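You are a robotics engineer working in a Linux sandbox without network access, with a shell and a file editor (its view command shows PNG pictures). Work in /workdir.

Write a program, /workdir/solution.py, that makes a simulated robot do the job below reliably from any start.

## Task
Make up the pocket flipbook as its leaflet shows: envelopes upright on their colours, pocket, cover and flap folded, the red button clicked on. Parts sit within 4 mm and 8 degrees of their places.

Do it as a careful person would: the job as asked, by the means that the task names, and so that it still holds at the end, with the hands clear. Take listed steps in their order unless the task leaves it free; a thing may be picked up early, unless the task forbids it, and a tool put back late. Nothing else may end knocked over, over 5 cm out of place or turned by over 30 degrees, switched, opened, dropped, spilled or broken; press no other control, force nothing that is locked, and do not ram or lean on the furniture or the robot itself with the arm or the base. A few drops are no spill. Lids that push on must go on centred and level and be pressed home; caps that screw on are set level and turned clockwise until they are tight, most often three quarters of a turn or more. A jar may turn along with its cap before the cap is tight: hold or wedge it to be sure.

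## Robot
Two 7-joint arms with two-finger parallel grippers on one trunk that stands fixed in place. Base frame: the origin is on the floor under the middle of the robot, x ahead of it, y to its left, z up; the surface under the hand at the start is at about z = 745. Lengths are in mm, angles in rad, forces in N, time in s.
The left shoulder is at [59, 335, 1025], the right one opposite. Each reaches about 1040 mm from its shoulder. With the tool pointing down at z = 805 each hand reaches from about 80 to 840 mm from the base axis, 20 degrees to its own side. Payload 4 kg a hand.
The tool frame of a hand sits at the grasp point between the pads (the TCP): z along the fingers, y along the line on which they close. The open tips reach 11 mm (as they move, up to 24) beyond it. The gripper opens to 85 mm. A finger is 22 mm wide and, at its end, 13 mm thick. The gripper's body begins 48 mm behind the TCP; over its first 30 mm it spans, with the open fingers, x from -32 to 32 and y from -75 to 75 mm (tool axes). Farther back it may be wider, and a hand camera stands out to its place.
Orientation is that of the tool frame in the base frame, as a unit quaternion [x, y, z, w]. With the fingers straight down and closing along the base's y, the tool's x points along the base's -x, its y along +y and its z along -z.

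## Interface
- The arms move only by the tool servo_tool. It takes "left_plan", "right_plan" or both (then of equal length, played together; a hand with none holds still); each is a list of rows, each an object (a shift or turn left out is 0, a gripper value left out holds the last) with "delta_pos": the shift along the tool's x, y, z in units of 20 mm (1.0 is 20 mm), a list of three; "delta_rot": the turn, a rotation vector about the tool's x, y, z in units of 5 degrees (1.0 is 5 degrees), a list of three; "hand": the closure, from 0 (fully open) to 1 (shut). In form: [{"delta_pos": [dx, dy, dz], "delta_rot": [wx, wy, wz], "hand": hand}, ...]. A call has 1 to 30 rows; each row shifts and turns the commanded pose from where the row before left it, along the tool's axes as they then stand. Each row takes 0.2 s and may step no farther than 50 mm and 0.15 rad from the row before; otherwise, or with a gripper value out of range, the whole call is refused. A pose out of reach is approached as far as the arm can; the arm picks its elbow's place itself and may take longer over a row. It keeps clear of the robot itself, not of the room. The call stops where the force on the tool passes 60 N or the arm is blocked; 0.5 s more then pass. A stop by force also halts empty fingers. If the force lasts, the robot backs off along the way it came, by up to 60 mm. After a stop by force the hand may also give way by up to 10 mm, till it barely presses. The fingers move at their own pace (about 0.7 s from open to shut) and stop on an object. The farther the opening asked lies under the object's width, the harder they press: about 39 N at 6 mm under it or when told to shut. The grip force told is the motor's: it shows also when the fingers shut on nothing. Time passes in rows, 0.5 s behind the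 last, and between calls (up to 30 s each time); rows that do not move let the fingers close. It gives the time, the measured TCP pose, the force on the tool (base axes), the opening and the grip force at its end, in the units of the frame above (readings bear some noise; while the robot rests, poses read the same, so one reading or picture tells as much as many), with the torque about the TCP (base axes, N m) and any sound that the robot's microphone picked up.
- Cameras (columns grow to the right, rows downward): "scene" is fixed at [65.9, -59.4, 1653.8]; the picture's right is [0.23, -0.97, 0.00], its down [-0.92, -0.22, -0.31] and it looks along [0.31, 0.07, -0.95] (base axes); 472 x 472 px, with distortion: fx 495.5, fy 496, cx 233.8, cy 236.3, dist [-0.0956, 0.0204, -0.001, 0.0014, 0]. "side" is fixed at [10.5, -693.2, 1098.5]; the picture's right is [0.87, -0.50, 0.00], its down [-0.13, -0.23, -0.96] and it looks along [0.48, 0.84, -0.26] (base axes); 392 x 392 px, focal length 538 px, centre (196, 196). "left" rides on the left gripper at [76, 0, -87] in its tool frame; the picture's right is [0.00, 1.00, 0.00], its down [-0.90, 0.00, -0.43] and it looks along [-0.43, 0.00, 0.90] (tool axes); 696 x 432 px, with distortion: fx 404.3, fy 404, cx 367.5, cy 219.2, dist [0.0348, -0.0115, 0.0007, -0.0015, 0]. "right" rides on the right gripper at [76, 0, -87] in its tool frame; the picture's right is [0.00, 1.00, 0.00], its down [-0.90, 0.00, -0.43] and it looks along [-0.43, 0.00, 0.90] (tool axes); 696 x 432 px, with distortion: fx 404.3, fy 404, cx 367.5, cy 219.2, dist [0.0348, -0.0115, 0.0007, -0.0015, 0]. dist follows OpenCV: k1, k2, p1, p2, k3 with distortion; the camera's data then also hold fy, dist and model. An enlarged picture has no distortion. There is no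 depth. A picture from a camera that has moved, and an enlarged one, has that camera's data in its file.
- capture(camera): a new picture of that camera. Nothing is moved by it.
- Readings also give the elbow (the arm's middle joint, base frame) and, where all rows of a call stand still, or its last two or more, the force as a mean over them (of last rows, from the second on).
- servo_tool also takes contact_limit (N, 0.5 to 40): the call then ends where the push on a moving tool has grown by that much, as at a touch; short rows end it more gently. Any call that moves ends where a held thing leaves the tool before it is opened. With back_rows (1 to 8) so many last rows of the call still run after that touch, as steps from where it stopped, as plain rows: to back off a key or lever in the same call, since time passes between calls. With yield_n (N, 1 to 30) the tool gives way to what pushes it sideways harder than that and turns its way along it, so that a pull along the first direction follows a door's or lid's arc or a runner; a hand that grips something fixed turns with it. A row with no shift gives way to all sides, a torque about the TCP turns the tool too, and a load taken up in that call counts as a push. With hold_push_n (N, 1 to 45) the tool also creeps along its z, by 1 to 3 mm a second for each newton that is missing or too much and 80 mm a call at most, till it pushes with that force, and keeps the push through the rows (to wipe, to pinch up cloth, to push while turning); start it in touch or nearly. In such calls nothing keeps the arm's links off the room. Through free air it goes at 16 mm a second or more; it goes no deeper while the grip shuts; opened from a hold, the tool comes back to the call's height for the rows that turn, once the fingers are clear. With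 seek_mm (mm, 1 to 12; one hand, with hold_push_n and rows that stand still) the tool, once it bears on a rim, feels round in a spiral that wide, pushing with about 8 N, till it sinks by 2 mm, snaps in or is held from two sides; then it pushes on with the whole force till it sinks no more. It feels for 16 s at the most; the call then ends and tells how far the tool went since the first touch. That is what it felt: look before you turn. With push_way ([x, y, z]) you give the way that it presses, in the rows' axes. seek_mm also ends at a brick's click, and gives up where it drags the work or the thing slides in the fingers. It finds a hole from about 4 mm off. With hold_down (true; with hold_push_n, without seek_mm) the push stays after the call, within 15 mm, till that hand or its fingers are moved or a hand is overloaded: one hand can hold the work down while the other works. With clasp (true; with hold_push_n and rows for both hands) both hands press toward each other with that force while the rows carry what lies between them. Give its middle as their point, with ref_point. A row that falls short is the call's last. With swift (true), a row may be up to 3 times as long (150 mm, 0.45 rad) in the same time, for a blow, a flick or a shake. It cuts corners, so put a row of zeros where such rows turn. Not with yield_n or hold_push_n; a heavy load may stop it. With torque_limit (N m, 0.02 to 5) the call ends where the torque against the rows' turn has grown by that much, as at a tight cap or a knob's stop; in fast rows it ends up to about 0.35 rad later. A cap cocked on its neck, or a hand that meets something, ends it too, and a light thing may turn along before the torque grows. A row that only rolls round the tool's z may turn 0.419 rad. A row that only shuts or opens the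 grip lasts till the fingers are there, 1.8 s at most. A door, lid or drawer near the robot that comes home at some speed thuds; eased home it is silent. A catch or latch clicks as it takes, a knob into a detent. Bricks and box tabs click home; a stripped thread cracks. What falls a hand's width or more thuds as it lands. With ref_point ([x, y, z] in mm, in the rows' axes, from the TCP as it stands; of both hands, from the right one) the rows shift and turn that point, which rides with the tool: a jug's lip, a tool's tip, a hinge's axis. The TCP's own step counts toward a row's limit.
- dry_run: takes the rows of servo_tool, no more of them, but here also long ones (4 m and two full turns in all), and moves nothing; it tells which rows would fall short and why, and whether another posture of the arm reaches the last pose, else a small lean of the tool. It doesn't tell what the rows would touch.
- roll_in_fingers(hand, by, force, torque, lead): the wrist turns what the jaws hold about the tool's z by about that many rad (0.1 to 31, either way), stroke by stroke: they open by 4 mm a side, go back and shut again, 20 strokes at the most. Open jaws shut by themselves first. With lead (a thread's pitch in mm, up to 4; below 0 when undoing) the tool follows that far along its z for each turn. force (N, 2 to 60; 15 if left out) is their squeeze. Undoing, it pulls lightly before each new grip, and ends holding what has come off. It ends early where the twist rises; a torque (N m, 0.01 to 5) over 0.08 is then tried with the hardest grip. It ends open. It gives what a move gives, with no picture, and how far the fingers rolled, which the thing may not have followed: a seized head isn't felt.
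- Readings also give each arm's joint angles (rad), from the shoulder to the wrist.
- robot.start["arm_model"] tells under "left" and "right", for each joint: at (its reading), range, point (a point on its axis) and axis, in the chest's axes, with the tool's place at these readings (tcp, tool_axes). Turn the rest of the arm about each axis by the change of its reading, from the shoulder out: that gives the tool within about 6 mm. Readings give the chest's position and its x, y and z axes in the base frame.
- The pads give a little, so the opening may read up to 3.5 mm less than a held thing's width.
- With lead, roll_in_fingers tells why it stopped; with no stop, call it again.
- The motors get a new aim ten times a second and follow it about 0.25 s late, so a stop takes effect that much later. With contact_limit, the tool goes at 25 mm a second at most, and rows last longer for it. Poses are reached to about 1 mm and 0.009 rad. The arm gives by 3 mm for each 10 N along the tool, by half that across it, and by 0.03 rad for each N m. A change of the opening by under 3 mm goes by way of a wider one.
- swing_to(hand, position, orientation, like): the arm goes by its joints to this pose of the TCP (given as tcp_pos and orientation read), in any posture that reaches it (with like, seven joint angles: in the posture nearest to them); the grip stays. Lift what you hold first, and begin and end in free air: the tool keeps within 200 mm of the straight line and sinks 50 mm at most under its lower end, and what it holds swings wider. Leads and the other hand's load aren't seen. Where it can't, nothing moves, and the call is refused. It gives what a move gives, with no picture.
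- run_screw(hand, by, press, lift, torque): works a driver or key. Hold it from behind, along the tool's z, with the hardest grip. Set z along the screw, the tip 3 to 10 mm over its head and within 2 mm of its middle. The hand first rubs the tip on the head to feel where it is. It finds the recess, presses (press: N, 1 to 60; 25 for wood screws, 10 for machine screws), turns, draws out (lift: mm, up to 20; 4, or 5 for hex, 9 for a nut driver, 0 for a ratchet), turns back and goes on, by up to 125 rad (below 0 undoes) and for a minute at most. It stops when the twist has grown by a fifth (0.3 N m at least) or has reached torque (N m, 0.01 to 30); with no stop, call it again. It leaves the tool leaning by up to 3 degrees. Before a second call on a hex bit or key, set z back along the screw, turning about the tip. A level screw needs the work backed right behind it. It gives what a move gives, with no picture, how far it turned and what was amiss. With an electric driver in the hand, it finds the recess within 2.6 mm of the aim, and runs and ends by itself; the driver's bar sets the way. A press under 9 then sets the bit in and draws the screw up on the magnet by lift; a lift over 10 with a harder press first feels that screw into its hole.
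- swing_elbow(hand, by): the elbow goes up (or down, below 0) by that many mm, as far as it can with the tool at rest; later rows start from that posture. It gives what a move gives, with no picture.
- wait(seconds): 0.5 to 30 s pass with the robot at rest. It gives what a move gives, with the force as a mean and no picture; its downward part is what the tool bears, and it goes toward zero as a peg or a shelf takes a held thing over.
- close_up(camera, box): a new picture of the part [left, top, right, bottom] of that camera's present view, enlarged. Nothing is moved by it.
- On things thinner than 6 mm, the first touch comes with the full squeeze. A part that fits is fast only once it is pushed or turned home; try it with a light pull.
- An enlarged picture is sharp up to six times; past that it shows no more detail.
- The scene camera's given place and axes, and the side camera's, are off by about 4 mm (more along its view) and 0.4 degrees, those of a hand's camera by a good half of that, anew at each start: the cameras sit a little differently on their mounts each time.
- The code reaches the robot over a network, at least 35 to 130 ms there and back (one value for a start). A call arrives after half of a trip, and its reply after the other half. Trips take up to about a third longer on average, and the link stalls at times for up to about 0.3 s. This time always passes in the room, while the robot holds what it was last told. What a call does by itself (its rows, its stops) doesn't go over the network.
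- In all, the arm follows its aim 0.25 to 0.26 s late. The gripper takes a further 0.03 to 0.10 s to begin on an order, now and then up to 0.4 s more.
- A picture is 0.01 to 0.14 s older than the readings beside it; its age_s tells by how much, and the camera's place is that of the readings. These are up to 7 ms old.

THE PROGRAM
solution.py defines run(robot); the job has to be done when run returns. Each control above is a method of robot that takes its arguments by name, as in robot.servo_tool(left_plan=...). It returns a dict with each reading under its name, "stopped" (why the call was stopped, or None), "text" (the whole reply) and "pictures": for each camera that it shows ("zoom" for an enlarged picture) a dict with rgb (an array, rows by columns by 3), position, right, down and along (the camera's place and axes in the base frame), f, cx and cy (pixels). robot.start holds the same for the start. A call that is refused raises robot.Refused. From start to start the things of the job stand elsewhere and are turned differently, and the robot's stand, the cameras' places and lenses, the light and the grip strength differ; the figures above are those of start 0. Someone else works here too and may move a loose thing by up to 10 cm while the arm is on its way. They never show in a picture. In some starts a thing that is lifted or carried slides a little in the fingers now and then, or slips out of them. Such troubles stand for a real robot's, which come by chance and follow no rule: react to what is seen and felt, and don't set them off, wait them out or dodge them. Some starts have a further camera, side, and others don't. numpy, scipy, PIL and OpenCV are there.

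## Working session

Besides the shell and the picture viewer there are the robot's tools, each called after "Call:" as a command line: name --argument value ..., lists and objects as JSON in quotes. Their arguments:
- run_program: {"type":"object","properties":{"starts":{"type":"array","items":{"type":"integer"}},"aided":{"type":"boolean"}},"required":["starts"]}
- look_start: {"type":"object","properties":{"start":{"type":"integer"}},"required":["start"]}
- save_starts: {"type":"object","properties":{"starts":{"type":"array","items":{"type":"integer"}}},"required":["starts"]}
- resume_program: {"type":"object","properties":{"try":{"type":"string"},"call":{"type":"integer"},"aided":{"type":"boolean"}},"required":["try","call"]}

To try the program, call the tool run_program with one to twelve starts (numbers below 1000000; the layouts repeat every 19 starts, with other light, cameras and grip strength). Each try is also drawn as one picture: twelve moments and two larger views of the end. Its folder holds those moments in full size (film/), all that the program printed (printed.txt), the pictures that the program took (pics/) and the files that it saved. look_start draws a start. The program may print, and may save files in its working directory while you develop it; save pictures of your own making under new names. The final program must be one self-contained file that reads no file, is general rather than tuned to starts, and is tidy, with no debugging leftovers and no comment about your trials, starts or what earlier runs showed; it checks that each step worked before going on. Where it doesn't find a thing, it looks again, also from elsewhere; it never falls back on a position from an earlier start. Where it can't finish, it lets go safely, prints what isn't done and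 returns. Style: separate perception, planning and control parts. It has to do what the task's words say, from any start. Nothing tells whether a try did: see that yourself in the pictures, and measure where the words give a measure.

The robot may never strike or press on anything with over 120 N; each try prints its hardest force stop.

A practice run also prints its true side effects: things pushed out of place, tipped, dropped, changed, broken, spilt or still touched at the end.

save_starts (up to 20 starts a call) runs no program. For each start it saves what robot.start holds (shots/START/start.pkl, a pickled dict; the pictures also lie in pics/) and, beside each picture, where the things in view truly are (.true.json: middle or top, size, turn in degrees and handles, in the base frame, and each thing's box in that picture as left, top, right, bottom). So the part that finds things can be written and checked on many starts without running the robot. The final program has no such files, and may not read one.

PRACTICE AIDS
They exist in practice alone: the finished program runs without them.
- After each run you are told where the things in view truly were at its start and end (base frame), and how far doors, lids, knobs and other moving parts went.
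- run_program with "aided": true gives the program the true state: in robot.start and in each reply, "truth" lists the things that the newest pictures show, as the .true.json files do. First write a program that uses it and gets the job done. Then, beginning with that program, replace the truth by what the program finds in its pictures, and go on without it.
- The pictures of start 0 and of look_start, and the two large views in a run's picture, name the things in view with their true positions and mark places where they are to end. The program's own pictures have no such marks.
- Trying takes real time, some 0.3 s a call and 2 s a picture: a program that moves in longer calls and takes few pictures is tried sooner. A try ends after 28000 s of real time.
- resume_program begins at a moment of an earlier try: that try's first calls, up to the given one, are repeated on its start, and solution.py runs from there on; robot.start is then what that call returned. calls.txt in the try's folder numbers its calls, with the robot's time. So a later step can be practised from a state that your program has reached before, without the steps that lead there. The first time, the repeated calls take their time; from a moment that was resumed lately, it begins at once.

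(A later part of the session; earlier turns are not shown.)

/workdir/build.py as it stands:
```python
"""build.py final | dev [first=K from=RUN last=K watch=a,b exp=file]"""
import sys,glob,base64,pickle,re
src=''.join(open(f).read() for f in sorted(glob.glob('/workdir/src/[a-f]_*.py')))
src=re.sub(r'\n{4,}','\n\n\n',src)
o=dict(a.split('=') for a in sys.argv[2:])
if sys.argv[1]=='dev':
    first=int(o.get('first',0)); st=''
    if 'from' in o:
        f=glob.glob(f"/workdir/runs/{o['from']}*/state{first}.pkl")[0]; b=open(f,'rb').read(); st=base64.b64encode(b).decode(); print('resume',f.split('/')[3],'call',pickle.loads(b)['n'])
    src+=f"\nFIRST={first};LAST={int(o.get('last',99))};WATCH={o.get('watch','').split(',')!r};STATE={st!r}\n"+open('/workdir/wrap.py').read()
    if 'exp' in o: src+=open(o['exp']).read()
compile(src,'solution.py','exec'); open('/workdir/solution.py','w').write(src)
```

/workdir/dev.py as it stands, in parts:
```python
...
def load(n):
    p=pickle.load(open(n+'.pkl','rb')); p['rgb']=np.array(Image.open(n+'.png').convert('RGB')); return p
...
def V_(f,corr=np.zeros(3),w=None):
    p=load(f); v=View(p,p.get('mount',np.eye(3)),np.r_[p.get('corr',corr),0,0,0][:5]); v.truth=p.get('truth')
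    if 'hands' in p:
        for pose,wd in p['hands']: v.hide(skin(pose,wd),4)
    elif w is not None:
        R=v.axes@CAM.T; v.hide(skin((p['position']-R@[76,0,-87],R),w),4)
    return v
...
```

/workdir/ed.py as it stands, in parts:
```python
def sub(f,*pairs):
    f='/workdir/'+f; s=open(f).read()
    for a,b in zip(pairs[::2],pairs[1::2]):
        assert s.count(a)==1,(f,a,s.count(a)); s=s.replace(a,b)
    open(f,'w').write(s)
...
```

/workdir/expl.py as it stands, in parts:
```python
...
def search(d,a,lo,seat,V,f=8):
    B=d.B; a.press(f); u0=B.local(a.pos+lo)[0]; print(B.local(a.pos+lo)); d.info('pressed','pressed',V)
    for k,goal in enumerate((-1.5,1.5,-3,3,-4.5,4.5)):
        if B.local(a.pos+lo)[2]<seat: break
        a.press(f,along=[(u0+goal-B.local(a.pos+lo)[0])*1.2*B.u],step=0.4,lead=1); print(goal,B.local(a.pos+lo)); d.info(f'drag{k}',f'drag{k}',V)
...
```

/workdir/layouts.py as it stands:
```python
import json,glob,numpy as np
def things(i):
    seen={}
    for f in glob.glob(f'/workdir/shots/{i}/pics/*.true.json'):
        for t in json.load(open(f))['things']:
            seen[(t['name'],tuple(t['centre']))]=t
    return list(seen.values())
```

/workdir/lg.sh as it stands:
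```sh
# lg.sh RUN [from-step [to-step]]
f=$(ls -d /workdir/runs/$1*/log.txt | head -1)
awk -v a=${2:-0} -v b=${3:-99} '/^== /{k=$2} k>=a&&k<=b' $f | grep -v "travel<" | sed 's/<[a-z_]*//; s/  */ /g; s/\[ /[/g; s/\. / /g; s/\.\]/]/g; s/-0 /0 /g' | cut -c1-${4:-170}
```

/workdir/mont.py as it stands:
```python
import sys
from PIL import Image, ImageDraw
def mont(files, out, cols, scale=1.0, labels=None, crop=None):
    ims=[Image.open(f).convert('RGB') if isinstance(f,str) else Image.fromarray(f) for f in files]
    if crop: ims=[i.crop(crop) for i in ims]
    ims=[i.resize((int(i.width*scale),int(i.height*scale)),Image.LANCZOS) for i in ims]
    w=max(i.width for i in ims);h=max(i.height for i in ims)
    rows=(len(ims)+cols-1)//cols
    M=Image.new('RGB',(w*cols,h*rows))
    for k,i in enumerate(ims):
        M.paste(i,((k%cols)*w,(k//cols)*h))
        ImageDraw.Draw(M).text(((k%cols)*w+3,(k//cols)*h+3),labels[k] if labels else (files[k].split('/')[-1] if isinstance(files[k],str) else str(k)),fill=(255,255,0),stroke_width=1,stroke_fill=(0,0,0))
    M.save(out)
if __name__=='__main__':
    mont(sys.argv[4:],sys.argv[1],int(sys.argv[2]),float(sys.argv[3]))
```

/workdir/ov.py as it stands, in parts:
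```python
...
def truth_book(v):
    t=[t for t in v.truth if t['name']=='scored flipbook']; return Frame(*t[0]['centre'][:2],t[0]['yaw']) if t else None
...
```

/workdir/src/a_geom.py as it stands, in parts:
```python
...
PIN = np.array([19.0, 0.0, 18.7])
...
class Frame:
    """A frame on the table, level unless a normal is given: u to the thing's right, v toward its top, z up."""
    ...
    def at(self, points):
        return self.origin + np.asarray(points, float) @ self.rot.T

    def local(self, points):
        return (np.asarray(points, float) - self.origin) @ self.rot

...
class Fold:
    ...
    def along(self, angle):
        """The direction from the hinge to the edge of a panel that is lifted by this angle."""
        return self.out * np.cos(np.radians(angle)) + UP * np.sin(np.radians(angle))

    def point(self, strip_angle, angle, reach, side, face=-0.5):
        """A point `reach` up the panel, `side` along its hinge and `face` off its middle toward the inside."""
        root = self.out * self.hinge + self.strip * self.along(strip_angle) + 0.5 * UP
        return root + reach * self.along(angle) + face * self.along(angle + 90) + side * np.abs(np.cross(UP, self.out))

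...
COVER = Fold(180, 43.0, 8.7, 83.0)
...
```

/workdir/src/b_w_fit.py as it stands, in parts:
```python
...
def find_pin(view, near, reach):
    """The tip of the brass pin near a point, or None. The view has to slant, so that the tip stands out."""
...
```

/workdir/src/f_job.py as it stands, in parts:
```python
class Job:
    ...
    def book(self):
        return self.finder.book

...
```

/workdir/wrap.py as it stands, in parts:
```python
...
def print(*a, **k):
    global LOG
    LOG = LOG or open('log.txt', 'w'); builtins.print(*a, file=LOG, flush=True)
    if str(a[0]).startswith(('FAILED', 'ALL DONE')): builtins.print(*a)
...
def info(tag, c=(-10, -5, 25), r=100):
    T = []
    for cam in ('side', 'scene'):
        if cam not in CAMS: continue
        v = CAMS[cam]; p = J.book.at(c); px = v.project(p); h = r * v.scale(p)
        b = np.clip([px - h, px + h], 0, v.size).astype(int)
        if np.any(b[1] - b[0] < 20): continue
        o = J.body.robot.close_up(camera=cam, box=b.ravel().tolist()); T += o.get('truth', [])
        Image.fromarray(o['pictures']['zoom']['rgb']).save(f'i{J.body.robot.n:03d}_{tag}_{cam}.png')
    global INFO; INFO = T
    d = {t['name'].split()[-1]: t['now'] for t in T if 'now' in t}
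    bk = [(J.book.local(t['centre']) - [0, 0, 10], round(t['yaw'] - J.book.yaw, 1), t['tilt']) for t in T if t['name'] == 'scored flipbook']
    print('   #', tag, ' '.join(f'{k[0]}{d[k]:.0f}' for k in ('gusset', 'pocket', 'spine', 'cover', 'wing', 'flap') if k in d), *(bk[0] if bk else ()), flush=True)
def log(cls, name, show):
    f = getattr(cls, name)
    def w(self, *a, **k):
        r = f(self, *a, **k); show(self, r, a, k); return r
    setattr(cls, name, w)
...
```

```bash
cd /workdir && for s in 69 70 71 72 74 75 76 77; do echo "--- $s"; sh lg.sh 066_start$s 8 8 150 | grep -v "crease\|raise_flap" | awk '/^ #/{printf " => %s %s %s %s %s %s %s\n",$5,$6,$7,$8,$9,$10,$12; next} {printf "%s", $0}' | sed 's/w0.0\/[0-9]*//; s/== 8 the flap @call [0-9]* t=[0-9]*//; s/find_pin.*\])), (.button.*))\]//'; done
```

```text
--- 69
  316 land r follow True [23.2 -38.2 20.3] F [0 0 1]  => s84 c96 w108 f50 [-0.2 0.6 ]
 319 seat r press [23 -38.1 18.8] F [1 -2 5]  => s84 c96 w104 f57 [-0.2 0.6 ]
 322 seat r press [21.2 -37.9 13.6] F [0 -1 2]  => s84 c96 w98 f83 [-0.2 0.6 ]
 shows_book_shut True 326 fold_flap r press [21.5 -37.6 12.2] F [1 -1 7]  => s84 c96 w98 f83 [-0.5 1.6 ]
--- 70
  327 land r follow True [21.5 -36.9 13.7] F [0 1 1] w0.1/31 => s100 c80 w95 f86 [-0.2 -0.9 ]
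 330 seat r press [21.6 -37.1 12.9] F [0 0 4] w0.1/31 => s100 c80 w95 f86 [-0.2 -0.9 ]
 shows_book_shut True 334 fold_flap r press [21.1 -37.2 12.2] F [0 -1 10] w0.1/31 => s100 c81 w95 f86 [-0.2 -0.9 ]
--- 71
  296 land r follow True [23.4 -37.1 21.5] F [2 0 2]  => s81 c99 w108 f50 [0.3 -0.5 ]
 299 seat r press [22.1 -37.5 18.1] F [1 0 -0]  => s81 c99 w100 f69 [0.3 -0.5 ]
 302 seat r press [20.7 -37 12.9] F [0 0 5]  => s81 c99 w98 f83 [0.3 -0.5 ]
 shows_book_shut True 306 fold_flap r press [20.5 -37.1 12.4] F [0 -1 7]  => s81 c99 w98 f83 [-0.7 -0.5 ]
--- 72
  297 land r follow True [24.5 -38.1 19.7] F [0 0 1] w0.1/18 => s84 c97 w104 f56 [-0.4 1 ]
 300 seat r press [23.9 -37.8 17.9] F [1 0 6] w0.1/18 => s84 c97 w101 f63 [-0.4 1 ]
 303 seat r press [23.1 -37.9 17.4] F [2 0 5] w0.1/18 => s83 c97 w101 f63 [-1.4 0.8 ]
 306 seat r press [21.6 -38.2 16.9] F [4 -1 6] w0.1/18 => s83 c97 w101 f65 [-2.4 0.7 ]
 309 seat r press [18.5 -37.6 17.6] F [5 -1 6] w0.1/18 => s83 c97 w101 f65 [-3.4 0.6 ]
 312 seat r press [17.7 -37.9 17.4] F [4 -1 5] w0.1/18 => s83 c97 w101 f65 [-4.4 0.5 ]
 315 seat r press [23.9 -38.2 12.5] F [-2 0 6] w0.1/18 => s84 c96 w97 f84 [-3.4 0.6 ]
 shows_book_shut True 319 fold_flap r press [24.4 -38.3 12.3] F [0 -1 8] w0.1/18 => s84 c97 w97 f84 [-2.4 0.7 ]
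--- 74
  279 land r follow True [22.6 -37 13.7] F [-1 1 2] w0.4/35 => s100 c80 w95 f86 [-0.6 -0.8 ]
 282 seat r press [22.6 -36.6 12.3] F [1 -1 6] w0.4/35 => s100 c80 w95 f86 [-0.6 -0.8 ]
 shows_book_shut True 286 fold_flap r press [22.4 -36.6 12.1] F [1 -1 8] w0.4/35 => s99 c81 w96 f86 [-0.8 0.2 ]
--- 75
  292 land r follow True [24.6 -37.3 20 ] F [1 -1 1] w0.1/29 => s85 c95 w108 f50 [-0.4 0.6 ]
 295 seat r press [24.2 -37 18.3] F [2 0 3] w0.1/29 => s85 c95 w102 f62 [-0.4 0.6 ]
 298 seat r press [23.4 -37 17.3] F [3 0 6] w0.1/29 => s85 c95 w101 f64 [-1.4 0.5 ]
 301 seat r press [21.2 -36.7 17.3] F [6 -2 7] w0.1/29 => s85 c95 w101 f65 [-2.5 1.5 ]
 304 seat r press [19.6 -36.9 17.2] F [5 -2 5] w0.1/28 => s85 c95 w101 f65 [-2.5 1.5 ]
 307 seat r press [18.3 -36.9 17 ] F [5 -1 5] w0.1/29 => s86 c95 w101 f66 [-3.5 1.4 ]
 310 seat r press [23.6 -37 12.3] F [-2 0 7] w0.1/29 => s86 c94 w97 f84 [-2.5 1.5 ]
 shows_book_shut True 314 fold_flap r press [24.1 -37 12.1] F [0 -1 9] w0.1/29 => s86 c94 w97 f84 [-1.5 1.5 ]
--- 76
  297 land r follow True [22.6 -36.7 19.9] F [2 0 1] w0.2/26 => s100 c80 w95 f69 [-1.3 0.2 ]
 300 seat r press [22.5 -36.1 18.6] F [0 0 5] w0.2/26 => s100 c80 w95 f71 [-1.3 0.2 ]
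 303 seat r press [21.5 -35.9 12.6] F [2 -2 6] w0.2/26 => s100 c81 w95 f86 [-1 1.2 ]
 shows_book_shut True 307 fold_flap r press [21.2 -35.7 12.2] F [1 -1 9] w0.2/26 => s99 c81 w96 f85 [-2 1.4 ]
--- 77
  299 land r follow True [22.9 -37.8 13.5] F [1 -1 2]  => s100 c80 w95 f86 [0.1 0.2 ]
 302 seat r press [22.6 -38 12.9] F [1 0 4]  => s100 c80 w95 f86 [-0.9 0.3 ]
 shows_book_shut True 306 fold_flap r press [22.5 -38.1 12.5] F [1 -1 8]  => s100 c81 w95 f86 [-0.9 0.3 ]
```

```bash
cd /workdir && sh lg.sh 066_start78 1 1 150; sh lg.sh 066_start78 6 6 150 | cut -c1-120
```

```text
== 1 making room @call 29 t=89
 book_place [-3 3] 8 -105 0.0
 button_place [91.2 -89 ] [-85 -85]
 32 see button True (268.9,-115.6,0.0,h0) err [-0.9 -0.4] 43.0 z4 t0
 37 close_on_button r grip [99.3 -72.5 5.1] F [1 0 1] w18.0/26
 39 move_button r follow False [-76.2 -91.9 10.1] F [1 1 0] w18.0/26
 40 move_button r touch True [-75.8 -92.6 5 ] F [-1 0 -1] w18.0/26
 41 release r grip [-76 -91.4 5.4] F [0 1 0] w25.7/0
 45 see button True (284.6,59.9,0.0,h0) err [0.4 0.1] 43.0 z4 t0
 button_place [-85 -85.3] None
 48 book True (359.0,-34.2,-101.9,h0) 6.7 err [-0.4 1 ] -0.1 z8 t0
 49 slide_book l touch True [-5.9 1.1 1.6] F [0 -1 0] w85.1/0
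 50 slide_book l press [-9.3 5.4 1.3] F [-1 0 7] w85.1/0
 56 book True (363.8,-32.5,-98.5,h0) 7.3 err [0.6 -0.7] 0.5 z8 t0
 button_place [-85 -85.3] None
 60 book True (362.6,-33.7,-98.5,h0) 6.7 err [-0.8 0.3] 0.5 z8 t0
 61 slide_book l touch True [-6.4 0.2 1.6] F [0 0 1] w85.1/0
 62 slide_book l press [-8.4 0.5 1.3] F [-1 1 6] w85.6/0
 66 book True (363.7,-33.0,-98.3,h0) 7.2 err [0.1 -0.7] 0.3 z8 t0
 button_place [-85 -85.3] None
 70 book True (362.6,-34.1,-98.2,h0) 6.7 err [-1.1 0.3] 0.2 z8 t0
 71 slide_book l touch True [-6.4 1.5 1.3] F [0 0 2] w85.1/0
 72 slide_book l press [-8.6 1.2 1.3] F [1 1 4] w85.6/1
 76 book True (363.7,-32.8,-97.8,h0) 7.3 err [0.3 -0.7] -0.2 z8 t0
 button_place [-85 -85.3] None
 80 book True (362.6,-34.0,-97.8,h0) 6.9 err [-1.1 0.2] -0.2 z8 t0
 81 slide_book l touch True [-6.2 0.3 1.5] F [-1 1 0] w85.3/0
 82 slide_book l press [-8.1 0.9 1.3] F [1 1 6] w85.4/0
 86 book True (363.5,-32.8,-97.7,h0) 7.3 err [0.3 -0.5] -0.3 z8 t0
 button_place [-85 -85.3] None
 90 book True (362.7,-33.9,-97.6,h0) 6.3 err [-0.9 0.2] -0.4 z8 t0
 91 slide_book l touch True [-6.4 0.2 1.5] F [-1 -1 1] w85.2/0
 92 slide_book l press [-7.2 0.8 1.3] F [1 2 4] w85.5/0
 96 book True (364.0,-33.1,-97.0,h0) 7.4 err [1 -0.9] 0.0 z8 t0
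== 6 the pocket @call 201 t=521
 205 see button True (284.7,59.7,0.0,h0) err [0.3 0.3] 43.0 z4 t0
 209 book True (364.9,-32.3,-96.9,h0) 1.0 err [0.8 -0.8] -0.1 z8 t0
 button_place [-84.8 -85.2] None
 213 book True (363.4,-33.9,-96.9,h0) 0.1 err [-0.9 0.5] -0.1 z8 t0
 214 slide_book l touch True [-6.7 1.5 4.3] F [-1 -1 1] w84.9/0
 215 slide_book l press [-8.5 0.2 3.8] F [1 0 6] w85.5/2
 219 book True (363.7,-31.4,-96.1,h0) 4.1 err [0.7 -0.6] 0.1 z8 t0
 button_place [-84.8 -85.2] None
 224 book True (362.7,-32.7,-96.1,h0) 3.2 err [-0.7 0.2] 0.1 z8 t0
 225 slide_book l touch True [-7 1.6 4.1] F [0 0 0] w85.3/0
 226 slide_book l press [-7.7 1 3.9] F [0 0 5] w85.4/1
 231 book True (363.9,-31.6,-96.0,h0) 4.2 err [0.5 -0.9] 0.0 z8 t0
 button_place [-84.8 -85.2] None
 236 book True (362.5,-32.6,-96.0,h0) 3.3 err [-0.6 0.4] -0.0 z8 t0
 237 slide_book l touch True [-6.8 1.1 4.1] F [0 0 -0] w84.6/0
 238 slide_book l press [-7 1.2 3.8] F [2 1 6] w85.6/1
 243 book True (364.1,-31.6,-95.8,h0) 4.2 err [0.5 -1 ] -0.2 z8 t0
 button_place [-84.8 -85.2] None
 snowflake [-0.3 -1.5 0 ]
 offset 1.6
 249 hold l touch True [-3.5 35 4.4] F [0 0 1] w0.0/20
 250 hold l press [-3.5 35.3 2.3] F [-3 -3 20] w0.0/20
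 256 sweep_pocket r touch True [32.5 -109.6 3.1] F [0 0 -1] w0.2/21
 # touch g1 p21 s0 c4 w0 f22 [0.5 -1 0 ] -0.2 0
 259 sweep_pocket r press [31.9 -98.9 18.1] F [0 0 0] w0.2/21
 # press g10 p40 s0 c4 w0 f22 [0.4 0 0 ] -0.2 0
 262 sweep_pocket r follow False [32.7 -78.8 2.8] F [-1 -1 0] w0.2/21
 # follow g11 p75 s0 c4 w0 f22 [0.4 0 0 ] -0.2 0
 265 square_gusset r touch True [32.1 -78.3 0.4] F [-1 0 0] w0.2/22
 # touch g10 p77 s0 c4 w0 f22 [0.4 0 0 ] -0.2 0
 268 square_gusset r press [32.6 -72.5 0.7] F [2 -6 1] w0.2/21
 # press g13 p93 s0 c4 w0 f22 [0.4 0 0 ] -0.2 0
 271 square_gusset r press [32.5 -72.2 1.6] F [1 -7 -0] w0.2/21
 # press g23 p83 s0 c4 w0 f22 [0.4 0 0 ] -0.2 0
 274 square_gusset r press [32.5 -70.5 4.2] F [0 -4 0] w0.2/21
 # press g67 p38 s0 c4 w0 f22 [0.4 0 0 ] -0.2 0
 277 square_gusset r press [32.6 -69.3 4.5] F [1 -3 -3] w0.2/21
 # press g82 p23 s0 c4 w0 f22 [0.4 0 0 ] -0.2 0
 280 sweep_pocket r follow False [26.9 -28.7 16.7] F [0 0 -0] w0.2/21
 # follow g75 p90 s0 c4 w0 f22 [0.4 0 0 ] -0.2 0
 283 hold r touch True [28.1 -29 6.6] F [-1 1 2] w0.2/21
 # touch g77 p104 s0 c4 w0 f22 [0.4 0 0 ] -0.2 0
 286 hold r press [28.1 -28.9 5.4] F [5 -1 22] w0.2/16
 # press g77 p104 s0 c4 w0 f22 [0.4 0 0 ] -0.2 0
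 293 book True (363.0,-32.3,-95.7,h0) 4.7 err [-0.4 0.9] -0.3 z8 t0
 shows_pocket_folded True
 # done6 g77 p104 s0 c4 w0 f22 [-0.4 0.9 0 ] -0.3 0
```

```bash
cd /workdir && for s in 69 70 71 72 73 74 75 76 77 78; do echo "--- $s"; sh lg.sh 066_start$s 7 7 150 | awk '/fold_cover . follow|land|seat|fold_cover l press/{l=$0; getline; printf "%s => %s %s %s %s %s %s\n", l,$3,$5,$6,$9,$10,$11}' | sed 's/w[0-9.]*\/[0-9]*//' ; done
```

```text
--- 69
 250 fold_cover l follow False [-39.5 29.7 57 ] F [-1 3 1]  => g66 s64 c35 [-1 -1.2 0
 265 fold_cover l follow False [-61.5 35.8 60.4] F [1 1 -0]  => g60 s47 c44 [0.3 -1.8 0
 268 fold_cover l follow False [-6.5 34.9 20 ] F [0 0 0]  => g60 s84 c83 [0.3 -1.8 0
 272 fold_cover r follow False [73.6 20.6 15.3] F [1 0 1]  => g54 s82 c83 [4.1 -3.7 0
 281 land l follow True [-4.6 34.1 11.2] F [0 0 2]  => g63 s85 c95 [4.1 -3.7 0
 284 seat l press [-4.6 35.2 9.9] F [-1 -1 7]  => g63 s85 c95 [4.1 -3.7 0
 287 fold_cover l press [-4.8 35.2 9 ] F [-1 -3 13]  => g63 s85 c95 [4.1 -3.7 -1
--- 70
 262 fold_cover l follow False [-39.7 30.6 56.9] F [-1 4 2]  => g72 s52 c47 [0.1 0.5 0
 277 fold_cover l follow False [-61.2 35.9 58.9] F [1 -1 0]  => g63 s49 c42 [1.2 -0.5 0
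 280 fold_cover l follow False [-7 36 21.2] F [0 0 -0]  => g63 s90 c75 [1.1 0.5 0
 284 fold_cover r follow False [71.4 22.9 15.1] F [0 -1 -0]  => g56 s90 c73 [2.2 -1.4 0
 293 land l follow True [-5 36.2 11 ] F [0 1 2]  => g66 s95 c85 [2.2 -1.4 0
 296 seat l press [-5.6 36 9.8] F [-1 0 7]  => g66 s95 c85 [2.2 -1.4 0
 299 fold_cover l press [-5.1 35.8 9 ] F [-2 -1 12]  => g66 s98 c82 [2.2 -0.4 -1
--- 71
 229 fold_cover l follow False [-39.4 28.9 57.2] F [-1 -5 -2]  => g71 s58 c41 [0.3 0.2 0
 244 fold_cover l follow False [-62.6 38.6 60.2] F [-1 0 -1]  => g60 s47 c44 [0.5 2.2 0
 247 fold_cover l follow False [-6.4 35.5 21.8] F [-1 0 0]  => g60 s82 c83 [0.5 2.2 0
 251 fold_cover r follow False [73 22.1 14.6] F [-1 -1 -0]  => g52 s80 c83 [5.3 -0.1 0
 260 land l follow True [-4.5 36.2 15.4] F [-1 1 0]  => g61 s83 c91 [5.3 -0.1 0
 263 seat l press [-3.4 35.5 9.8] F [0 0 7]  => g64 s82 c98 [5.3 -0.1 0
 266 fold_cover l press [-3.5 35.8 9.3] F [-2 0 12]  => g64 s82 c98 [5.3 -0.1 -1
--- 72
 233 fold_cover l follow False [-39.8 30.5 57.7] F [-1 3 1]  => g82 s53 c46 [-1 1.1 0
 248 fold_cover l follow False [-60.7 35.3 59.5] F [0 0 -0]  => g73 s45 c47 [1.1 0.3 0
 251 fold_cover l follow False [-6.9 36.2 21.1] F [-1 1 1]  => g73 s81 c84 [1.1 0.3 0
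 255 fold_cover r follow False [71.2 21.5 15.7] F [1 -1 -0]  => g65 s79 c85 [2.1 0.4 0
 264 land l follow True [-5.5 35.8 11.1] F [0 1 2]  => g76 s81 c99 [2.1 0.4 0
 267 seat l press [-4.9 35.8 9.9] F [-1 -2 7]  => g76 s83 c97 [2.1 0.4 0
 270 fold_cover l press [-5.1 36.1 9.3] F [-2 -2 13]  => g76 s84 c97 [2.1 0.4 -1
--- 73
 236 fold_cover l follow False [-39.8 30.6 56.5] F [-1 -2 2]  => g78 s44 c55 [0.7 -0.3 0
 251 fold_cover l follow False [-61.3 37.5 60.3] F [-1 1 2]  => g69 s44 c48 [0.6 0.7 0
 254 fold_cover l follow False [-7.2 36.9 19.7] F [0 -1 0]  => g69 s66 c101 [0.6 0.7 0
 258 fold_cover r follow False [73.2 23.4 15 ] F [0 0 -0]  => g62 s61 c103 [6 -1.4 0
 267 land l follow True [-6.9 37.2 15.7] F [1 -1 1]  => g66 s56 c114 [6 -1.4 0
 270 seat l press [-6.8 37.1 14.4] F [0 -2 6]  => g66 s56 c114 [6 -1.4 0
 273 seat l press [-6.6 37.5 13.9] F [-4 -3 9]  => g66 s55 c115 [6 -1.4 -1
 276 seat l press [-4.5 38.2 14.7] F [-5 -2 8]  => g66 s66 c104 [5.8 -0.4 0
 279 seat l press [-0.2 38.5 9.8] F [-4 -1 9]  => g74 s84 c97 [5.8 -0.4 0
 282 fold_cover l press [0.1 38.6 9.3] F [-5 -4 12]  => g74 s85 c95 [5.8 -0.4 -1
--- 74
 215 fold_cover l follow False [-39.3 30.1 57.4] F [-1 -1 1]  => g64 s61 c38 [-1.4 0.6 0
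 230 fold_cover l follow False [-60.5 36.8 60 ] F [-1 0 -0]  => g55 s53 c39 [0.5 1.1 0
 233 fold_cover l follow False [-7 35.9 21.1] F [0 0 1]  => g56 s95 c69 [0.5 1.1 0
 237 fold_cover r follow False [72.6 22.5 14.9] F [0 -1 1]  => g49 s95 c66 [5.1 -0.9 0
 246 land l follow True [-5.7 35.4 13 ] F [0 1 1]  => g58 s100 c76 [5.1 -0.9 0
 249 seat l press [-5.8 35.9 10 ] F [0 -1 5]  => g60 s100 c80 [5.1 -0.9 0
 252 fold_cover l press [-5.9 35.9 9.1] F [-3 -2 12]  => g60 s100 c80 [5.1 -0.9 -1
--- 75
 226 fold_cover l follow False [-38.9 29.8 56.3] F [-1 -1 0]  => g71 s56 c43 [0.1 -0.7 0
 241 fold_cover l follow False [-60.9 36.1 58.7] F [0 0 -0]  => g65 s47 c45 [1 0.4 0
 244 fold_cover l follow False [-6.3 35.7 20.7] F [1 1 0]  => g65 s84 c82 [1 0.4 0
 248 fold_cover r follow False [71.3 22.7 15.7] F [0 -1 0]  => g58 s83 c82 [2.1 -0.6 0
 257 land l follow True [-4.9 35.6 11 ] F [0 1 3]  => g68 s85 c96 [2.1 -0.6 0
 260 seat l press [-5.1 35.6 9.6] F [-2 -2 8]  => g68 s85 c96 [2.1 -0.6 0
 263 fold_cover l press [-5.1 35.6 9.1] F [-2 -2 12]  => g68 s85 c95 [2.1 -0.6 -1
--- 76
 230 fold_cover l follow False [-38.8 30.1 56.9] F [0 -2 0]  => g102 s56 c42 [0.3 -0.4 0
 245 fold_cover l follow False [-60.7 36.4 59.9] F [0 -1 0]  => g95 s48 c43 [0.5 0.6 0
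 248 fold_cover l follow False [-7.6 37.7 20.3] F [0 0 0]  => g95 s86 c80 [0.8 1.6 0
 252 fold_cover r follow False [72.6 24.9 14.8] F [0 1 0]  => g85 s85 c80 [1.7 1.3 0
 261 land l follow True [-5.1 37.8 11.3] F [0 1 1]  => g98 s95 c86 [1.7 1.3 0
 264 seat l press [-5.2 38 9.8] F [-1 0 8]  => g98 s94 c86 [1.7 1.3 0
 267 fold_cover l press [-5.4 38 9.2] F [-1 1 12]  => g98 s95 c85 [1.7 1.3 -1
--- 77
 234 fold_cover l follow False [-39.2 30 57.1] F [-2 -2 3]  => g78 s57 c42 [-0.3 -0.4 0
 249 fold_cover l follow False [-60.2 36.9 58.4] F [0 1 0]  => g70 s52 c39 [0.8 0.5 0
 252 fold_cover l follow False [-7.7 36.7 21.2] F [0 0 0]  => g70 s94 c70 [0.8 0.5 0
 256 fold_cover r follow False [72.6 23.6 15.8] F [0 0 -1]  => g61 s95 c67 [2.7 -0.7 0
 265 land l follow True [-5.2 37.4 14.1] F [0 1 1]  => g69 s101 c74 [2.7 -0.7 0
 268 seat l press [-4.8 38.1 10.3] F [-1 0 4]  => g73 s100 c80 [2.7 -0.7 0
 271 fold_cover l press [-4.7 37.9 9.2] F [-3 -1 12]  => g73 s100 c80 [2.7 -0.7 -1
--- 78
 312 fold_cover l follow False [-39.9 31 57 ] F [0 3 0]  => g76 s50 c49 [-0.4 0.9 0
 327 fold_cover l follow False [-61.8 36.3 59.5] F [1 0 0]  => g68 s46 c45 [0.6 1 0
 330 fold_cover l follow False [-6.9 36.6 20 ] F [0 0 -0]  => g68 s75 c91 [0.6 1 0
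 334 fold_cover r follow False [70.9 21.7 15.4] F [0 0 0]  => g62 s74 c92 [2.8 -0.7 0
 343 land l follow True [-5.7 36.8 16.6] F [0 0 1]  => g64 s75 c96 [2.7 0.2 0
 346 seat l press [-6 36.6 15.6] F [-1 0 6]  => g64 s72 c98 [2.7 0.2 0
 349 seat l press [-5.8 36.7 15.2] F [-2 -1 8]  => g64 s73 c98 [2.7 0.2 0
 352 seat l press [-1.7 36.9 9.7] F [-3 -1 8]  => g72 s89 c91 [2.7 0.2 0
 355 fold_cover l press [-1.2 37 9.2] F [-3 -1 12]  => g72 s92 c88 [2.7 0.2 -1
```

```bash
cd /workdir && cat ov.py | head -40; ls runs/066_start73/ | grep -n "v3[0-9][0-9]_left.png\|v2[89][0-9]_.*png"; ls runs/066_start74 | grep "v2[5-9][0-9]_.*png"; python mont.py view/m.png 2 1 runs/066_start73/v36[0-3]_left.png runs/066_start74/v28[3-6]_left.png
```

```text
exec(open('/workdir/dev.py').read())
def truth_book(v):
    t=[t for t in v.truth if t['name']=='scored flipbook']; return Frame(*t[0]['centre'][:2],t[0]['yaw']) if t else None
def draw(v,pts,col,im=None):
    im=v.rgb.astype(np.uint8).copy() if im is None else im
    for p in v.project(np.atleast_2d(pts)): cv2.circle(im,(int(p[0]*16-8),int(p[1]*16-8)),14,col,-1,cv2.LINE_AA,4)
    return im
def state(run,k):
    S=pickle.load(open(glob.glob(f'/workdir/runs/{run}*/state{k}.pkl')[0],'rb')); fr=lambda t:t and Frame(*t); bl=lambda B:[(fr(b[0]),*b[1:]) for b in B]
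    r=Room(); r.leaflet,r.rests,r.kit,r.table=fr(S['leaflet']),bl(S['rests']),bl(S['kit']),S['table']
    M={h:Kinematics(S['start']['arm_model'][h],np.array(S['start']['chest position'])) for h in HANDS}
    return S,Planner(M,r),fr(S['book']),{k:fr(v) for k,v in S['things'].items()},{h:np.array(S['rd'][h+'_joint angles']) for h in HANDS}
199:v291_right.png
201:v292_right.png
203:v362_left.png
205:v372_left.png
207:v374_left.png
209:v388_left.png
211:v389_left.png
213:v392_left.png
215:v393_left.png
217:v398_left.png
219:v399_left.png
v261_right.png
v262_right.png
v285_left.png
v294_left.png
v296_left.png
```

View /workdir/view/m.png

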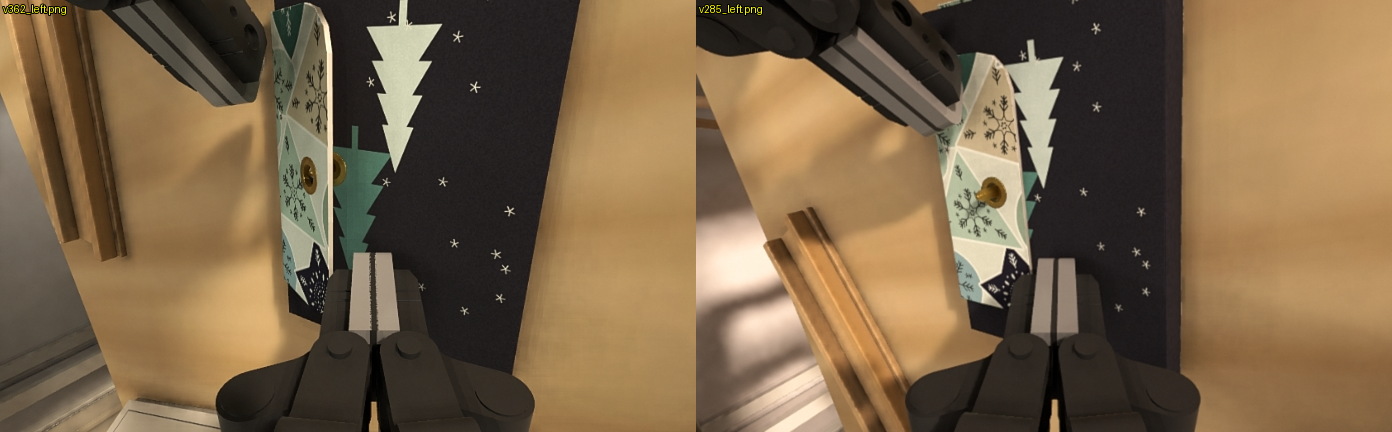

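```bash
cd /workdir && cat dev.py | head -30; cat > t21.py <<'E'
exec(open('ov.py').read())
import re
for d in sorted(glob.glob('runs/066_*')+glob.glob('runs/059_*')):
    L=open(d+'/log.txt').read()
    m=re.search(r'== 9 the button @call (\d+)',L)
    if not m: continue
    n=int(m.group(1)); fs=[f for f in sorted(glob.glob(d+'/v*_left.pkl')) if int(f.split('/v')[1][:3])<n]
    f=fs[-1]; v=V_(f[:-4]); P=pickle.load(open(f,'rb')); book=Frame(*P['book']); tb=truth_book(v)
    pin=find_pin(v,book.at(PIN),10)
    print(d[5:], pin is not None and np.round(tb.local(pin),1), [(np.round(tb.local(t['centre']),1).tolist(),t['tilt']) for t in v.truth if 'hook' in t['name']], [(t['name'][-5:],t['tilt'],np.round(tb.local(t['centre'])).tolist()) for t in v.truth if 'cover' in t['name'] and 'tilt' in t])
E
python t21.py
```

```text
import glob,pickle,json,os,time
from PIL import Image
exec(''.join(open(f).read() for f in sorted(glob.glob('/workdir/src/[a-f]_*.py'))))
np.set_printoptions(precision=2,suppress=True,linewidth=170)
from layouts import things
from mont import mont
def load(n):
    p=pickle.load(open(n+'.pkl','rb')); p['rgb']=np.array(Image.open(n+'.png').convert('RGB')); return p
SHOTS=sorted(int(os.path.basename(d)) for d in glob.glob('/workdir/shots/*'))
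def shot(i,cam): return pickle.load(open(f'/workdir/shots/{i}/start.pkl','rb'))['pictures'][cam]
LAYT={}
def layout(i):
    i%=19
    if i in LAYT: return LAYT[i]
    T={}
    for k in SHOTS:
        if k%19==i:
            for t in things(k): T[t['name'],tuple(np.round(np.array(t['centre'])/4))]=t
    for f in glob.glob('/workdir/runs/*/out_*.pkl')+glob.glob('/workdir/runs/*/scene.pkl'):
        if int(f.split('start')[1].split('/')[0])%19==i:
            for t in pickle.load(open(f,'rb'))['truth'] or []: T[t['name'],tuple(np.round(np.array(t['centre'])/4))]=t
    T=list(T.values()); fr=lambda t,h=0:Frame(*t['centre'][:2],t['yaw'],h); o={}
    o['book']=fr([t for t in T if t['name']=='scored flipbook'][0])
    env=sorted([t for t in T if 'hook' in t['name']],key=lambda t:-t['centre'][1])
    env=[t for k,t in enumerate(env) if all(np.linalg.norm(np.array(t['centre'])-e['centre'])>10 for e in env[:k])]
    for pair,names in((env[:2],('cream','red')),(env[2:],('green','blue'))):
        for t,n in zip(sorted(pair,key=lambda t:t['centre'][0]),names): o[n]=fr(t,13)
    o['button']=fr([t for t in T if 'button' in t['name']][0])
    l=[t for t in T if t['name']=='pocket flipbook leaflet']; o['leaflet']=fr(l[0]).moved(0,-96.5) if l else None
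    o['all']=T; LAYT[i]=o; return o
066_start69 [18.7  0.9 17.9] [([-3.1, 31.9, 5.0], 180), ([-3.0, -29.8, 7.0], 180), ([0.4, 31.0, 3.0], 0), ([0.5, -30.7, 3.0], 0)] []
066_start70 [18.   0.6 17.9] [([-3.3, 32.8, 5.0], 180), ([-0.9, -30.1, 7.0], 180), ([-0.2, 31.1, 3.0], 0), ([0.2, -31.1, 3.0], 0)] []
066_start71 [17.1 -0.1 17.9] [([-2.4, 30.2, 5.0], 180), ([-2.6, -29.9, 7.0], 180), ([1.6, 31.0, 3.0], 0), ([-1.6, -30.0, 3.0], 0)] []
066_start72 [18.  -0.6 17.9] [([-3.6, 31.9, 5.0], 180), ([-3.8, -30.1, 7.0], 180), ([-0.3, 30.4, 3.0], 0), ([0.1, -29.4, 3.0], 0)] []
066_start73 [20.5  3.6 17.9] [([-6.2, 30.5, 5.0], 180), ([-3.0, -31.2, 7.0], 180), ([-1.1, 31.0, 3.0], 0), ([-1.1, -30.7, 3.0], 0)] []
066_start74 [19.4 -0.4 17.9] [([-1.0, 30.8, 5.0], 180), ([-0.7, -32.3, 7.0], 180), ([-0.0, 31.0, 3.0], 0), ([0.0, -31.0, 3.0], 0)] []
066_start75 [19.3  0.9 17.9] [([-3.8, 30.8, 5.0], 180), ([-1.4, -29.4, 7.0], 180), ([0.1, 32.2, 3.0], 0), ([-1.4, -29.4, 3.0], 0)] []
066_start76 [18.7  0.2 17.9] [([-1.7, 30.3, 5.0], 180), ([0.5, -31.0, 7.0], 180), ([-1.5, 31.3, 3.0], 0), ([0.5, -31.0, 3.0], 0)] []
066_start77 [19.   0.7 17.9] [([-1.0, 29.1, 5.0], 180), ([-0.1, -30.1, 7.0], 180), ([0.2, 32.1, 3.0], 0), ([-0.0, -29.1, 3.0], 0)] []
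066_start78 [18.  -1.6 17.9] [([-4.7, 31.7, 5.0], 180), ([-3.5, -31.4, 7.0], 180), ([-0.4, 30.6, 3.0], 0), ([-0.2, -32.8, 3.0], 0)] []
```

```bash
cd /workdir && cat ed.py && python - <<'E'
from ed import *
sub('wrap.py',"""    print('   #', tag, ' '.join(f'{k[0]}{d[k]:.0f}' for k in ('gusset', 'pocket', 'spine', 'cover', 'wing', 'flap') if k in d), *(bk[0] if bk else ()), flush=True)""",
"""    env = []
    if bk and 'spine' in d and 'cover' in d:
        t = [t for t in T if t['name'] == 'scored flipbook'][0]; B = Frame(*t['centre'][:2], t['yaw']); A = d['spine'] + d['cover']; root = COVER.point(d['spine'], A, 0, 0, 0)
        for c in {tuple(t['centre']): t for t in T if 'hook' in t['name'] and (t['tilt'] > 2 or t['centre'][2] > 749)}.values():
            p = B.local(c['centre']) - root; env.append(f"(r{p @ COVER.along(A):.1f} v{p[1]:.1f} n{p @ COVER.along(A + 90):.1f} t{c['tilt'] - A:.0f})")
    print('   #', tag, ' '.join(f'{k[0]}{d[k]:.0f}' for k in ('gusset', 'pocket', 'spine', 'cover', 'wing', 'flap') if k in d), *(bk[0] if bk else ()), *sorted(env, key=lambda e: 'v-' in e), flush=True)""")
E
python build.py dev first=7 from=066_start74 last=7 watch=fold_cover,land,seat,crease; ls runs/066_start74 | grep side | head -3
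```

```text
def sub(f,*pairs):
    f='/workdir/'+f; s=open(f).read()
    for a,b in zip(pairs[::2],pairs[1::2]):
        assert s.count(a)==1,(f,a,s.count(a)); s=s.replace(a,b)
    open(f,'w').write(s)
def between(f,a,b,new):
    f='/workdir/'+f; s=open(f).read(); i=s.index(a); j=s.index(b,i+1) if b else len(s); open(f,'w').write(s[:i]+new+s[j:])
resume 066_start74 call 198
i160_touch_side.png
i163_press_side.png
i166_follow_side.png
```

Call:
resume_program --try "066_start74" --call 198 --aided true

```text
start 74: the program ran to its end; ended at 401 s after 64 calls; force stops 0; side effects: folio cover is still touched; folio flap is still touched; picture: runs/067_start74/film.png
truly, at the start (base frame, mm): scored flipbook middle [437.0, -16.0, 755.0], turned -104.0 degrees; hook-backed envelope middle [440.0, 177.0, 759.0], turned -70.0 degrees; hook-backed envelope middle [452.0, -202.0, 759.0], turned -75.0 degrees; hook-backed envelope middle [535.0, -180.0, 759.0], turned -75.0 degrees; hook-backed envelope middle [360.0, 147.0, 759.0], turned -70.0 degrees; closure button middle [317.0, -11.0, 751.0], turned 150.0 degrees; snowy roof middle [472.0, 298.0, 775.0], turned -90.0 degrees; envelope rest middle [493.0, -191.0, 751.0], turned 15.0 degrees; window wall middle [569.0, 330.0, 780.0], turned -90.0 degrees; tall fir half middle [631.0, 310.0, 797.0], turned -90.0 degrees; envelope rest middle [400.0, 162.0, 751.0], turned 20.0 degrees; scored flipbook cover middle [459.0, 75.0, 751.0], turned to 6.9 degrees (shut 90.0, open 0.0); battery tea light middle [370.0, 305.0, 763.0], turned -90.0 degrees; gable wall middle [631.0, 394.0, 806.0], turned -90.0 degrees; short fir half middle [569.0, 414.0, 785.0], turned -90.0 degrees; scored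 flipbook closure flap middle [420.0, -84.0, 752.0], turned to 22.0 degrees (shut 90.0, open 0.0)
truly, at the end (base frame, mm): scored flipbook middle [437.0, -21.0, 754.0], turned -103.0 degrees; hook-backed envelope middle [468.0, -28.0, 750.0], turned 77.0 degrees; hook-backed envelope middle [406.0, -14.0, 752.0], turned 77.0 degrees; hook-backed envelope middle [468.0, -27.0, 748.0], turned -103.0 degrees; hook-backed envelope middle [407.0, -14.0, 748.0], turned -103.0 degrees; closure button middle [541.0, 46.0, 751.0], turned 154.0 degrees; scored flipbook closure flap middle [421.0, -91.0, 746.0], turned to -0.3 degrees (shut 90.0, open 0.0); scored flipbook wing middle [426.0, -68.0, 746.0], turned to 0.3 degrees (shut 90.0, open 0.0); scored flipbook cover middle [437.0, -21.0, 754.0], turned to 81.6 degrees (shut 90.0, open 0.0); scored flipbook spine middle [447.0, 20.0, 750.0], turned to 98.6 degrees (shut 90.0, open 0.0); scored flipbook pocket middle [389.0, -22.0, 750.0], turned to 108.6 degrees (shut 90.0, open 0.0); scored flipbook gusset middle [378.0, -7.0, 748.0], turned to 70.8 degrees (shut 90.0, open 0.0); envelope rest middle [493.0, -191.0, 751.0], turned 15.0 degrees; envelope rest middle [400.0, 162.0, 751.0], turned 20.0 degrees; pocket flipbook leaflet middle [710.0, 7.0, 878.0], turned -88.0 degrees; snowy roof middle [472.0, 298.0, 775.0], turned -90.0 degrees
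truly, parts that move: scored flipbook cover turns from 90 (shut) to 0 (open) degrees: 6.9 at the start, 2.8 to 83.6 on the way, 81.6 at the end; scored flipbook closure flap turns from 90 (shut) to 0 (open) degrees: 22 at the start, -0.3 to 22 on the way, -0.3 at the end; scored flipbook wing turns from 90 (shut) to 0 (open) degrees: -0 at the start, -1.8 to 0.6 on the way, 0.3 at the end; scored flipbook spine turns from 90 (shut) to 0 (open) degrees: -0 at the start, -3.2 to 98.6 on the way, 98.6 at the end; scored flipbook gusset turns from 90 (shut) to 0 (open) degrees: -0 at the start, -0 to 82.2 on the way, 70.8 at the end; scored flipbook pocket turns from 90 (shut) to 0 (open) degrees: 20 at the start, 20 to 108.6 on the way, 108.6 at the end
ALL DONE 262 400.2
```

```bash
cd /workdir && sh lg.sh 067 7 7 200 | awk '/^ #/{print p, "=>", $0; next} {p=$2" "$3" "$4}'
```

```text
crease l touch =>  # touch g76 p105 s0 c4 w1 f22 [-1 -1.3 0 ] -0.3 0 (r42.0 v31.3 n2.2 t1) (r41.5 v-32.4 n2.2 t1)
crease l press =>  # press g76 p105 s0 c4 w1 f22 [-1 -1.3 0 ] -0.3 0 (r41.0 v31.6 n2.2 t-0) (r41.5 v-32.4 n2.2 t-0)
crease l press =>  # press g75 p106 s16 c62 w1 f22 [-1 -1.3 0 ] -0.3 0 (r41.7 v31.8 n1.4 t-0) (r41.5 v32.1 n2.4 t-0) (r41.6 v-32.0 n1.9 t-0)
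pinch_cover l follow =>  # follow g75 p106 s1 c23 w1 f22 [-1 -1.3 0 ] -0.3 0 (r41.3 v31.6 n2.2 t0) (r41.8 v-32.4 n2.0 t0)
pinch_cover l follow =>  # follow g74 p106 s11 c59 w1 f22 [-1 -1.3 0 ] -0.3 0 (r41.6 v31.6 n2.2 t-0) (r41.7 v-32.5 n1.7 t-0)
pinch_cover l grip =>  # grip g74 p107 s14 c72 w1 f22 [-1 -1.3 0 ] -0.3 0 (r41.3 v31.3 n1.7 t-1) (r42.3 v-32.5 n2.2 t0)
fold_cover l follow =>  # follow g74 p107 s61 c38 w1 f22 [-1 -1.3 0 ] -0.3 0 (r41.7 v31.6 n2.1 t-1) (r41.8 v-32.2 n2.6 t0)
hold r touch =>  # touch g66 p103 s51 c48 w0 f22 [0.7 0.1 0 ] -0.3 0 (r41.5 v31.1 n1.6 t-1) (r42.5 v-32.7 n1.9 t0)
hold r press =>  # press g66 p105 s51 c48 w-1 f22 [0.7 0.1 0 ] -0.3 0 (r41.5 v31.1 n1.5 t-1) (r42.5 v-32.7 n1.8 t0)
fold_cover l grip =>  # grip g66 p105 s47 c39 w-1 f22 [0.7 0.1 0 ] -0.3 0 (r42.1 v30.8 n2.0 t0) (r42.2 v-32.2 n1.3 t0)
fold_cover l follow =>  # follow g67 p105 s51 c40 w-1 f22 [0.7 0.1 0 ] -0.3 0 (r41.8 v30.8 n1.5 t0) (r41.8 v-33.0 n1.9 t0) (r41.8 v-32.0 n1.7 t0)
fold_cover l follow =>  # follow g67 p105 s92 c73 w-1 f22 [0.7 0.1 0 ] -0.3 0 (r41.0 v31.3 n1.8 t-0) (r41.3 v31.3 n0.8 t-0) (r41.7 v-32.5 n0.9 t-0)
fold_cover r follow =>  # follow g59 p88 s92 c71 w0 f22 [4.4 -2.1 0 ] 0.7 0 (r40.8 v32.1 n1.3 t0) (r42.1 v-31.3 n1.7 t0)
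hold r touch =>  # touch g59 p88 s92 c71 w-2 f2 [4.4 -2.1 0 ] 0.7 0 (r40.8 v32.1 n1.4 t0) (r42.0 v-31.3 n1.8 t0)
hold r press =>  # press g59 p87 s92 c70 w-2 f2 [4.4 -2.1 0 ] 0.7 0 (r40.8 v32.1 n1.5 t-0) (r42.3 v-31.3 n1.0 t-0)
land l follow =>  # follow g71 p109 s97 c84 w0 f0 [4.4 -2.1 0 ] 0.7 0 (r40.9 v31.6 n0.9 t-0) (r42.1 v-31.8 n0.9 t-0)
seat l press =>  # press g71 p109 s98 c82 w0 f0 [4.4 -2.1 0 ] 0.7 0 (r41.7 v31.8 n2.0 t-0) (r42.0 v-31.8 n2.0 t-0)
fold_cover l press =>  # press g71 p109 s98 c82 w0 f0 [4.4 -2.1 -1 ] 0.7 0 (r41.6 v31.8 n4.0 t-0) (r41.9 v-31.8 n2.0 t-0)
fold_cover l press =>  # done7 g71 p109 s99 c82 w0 f0 [4.4 -2.1 -1 ] 0.7 0 (r41.6 v31.8 n4.0 t-0) (r41.9 v-31.8 n2.0 t-0)
```

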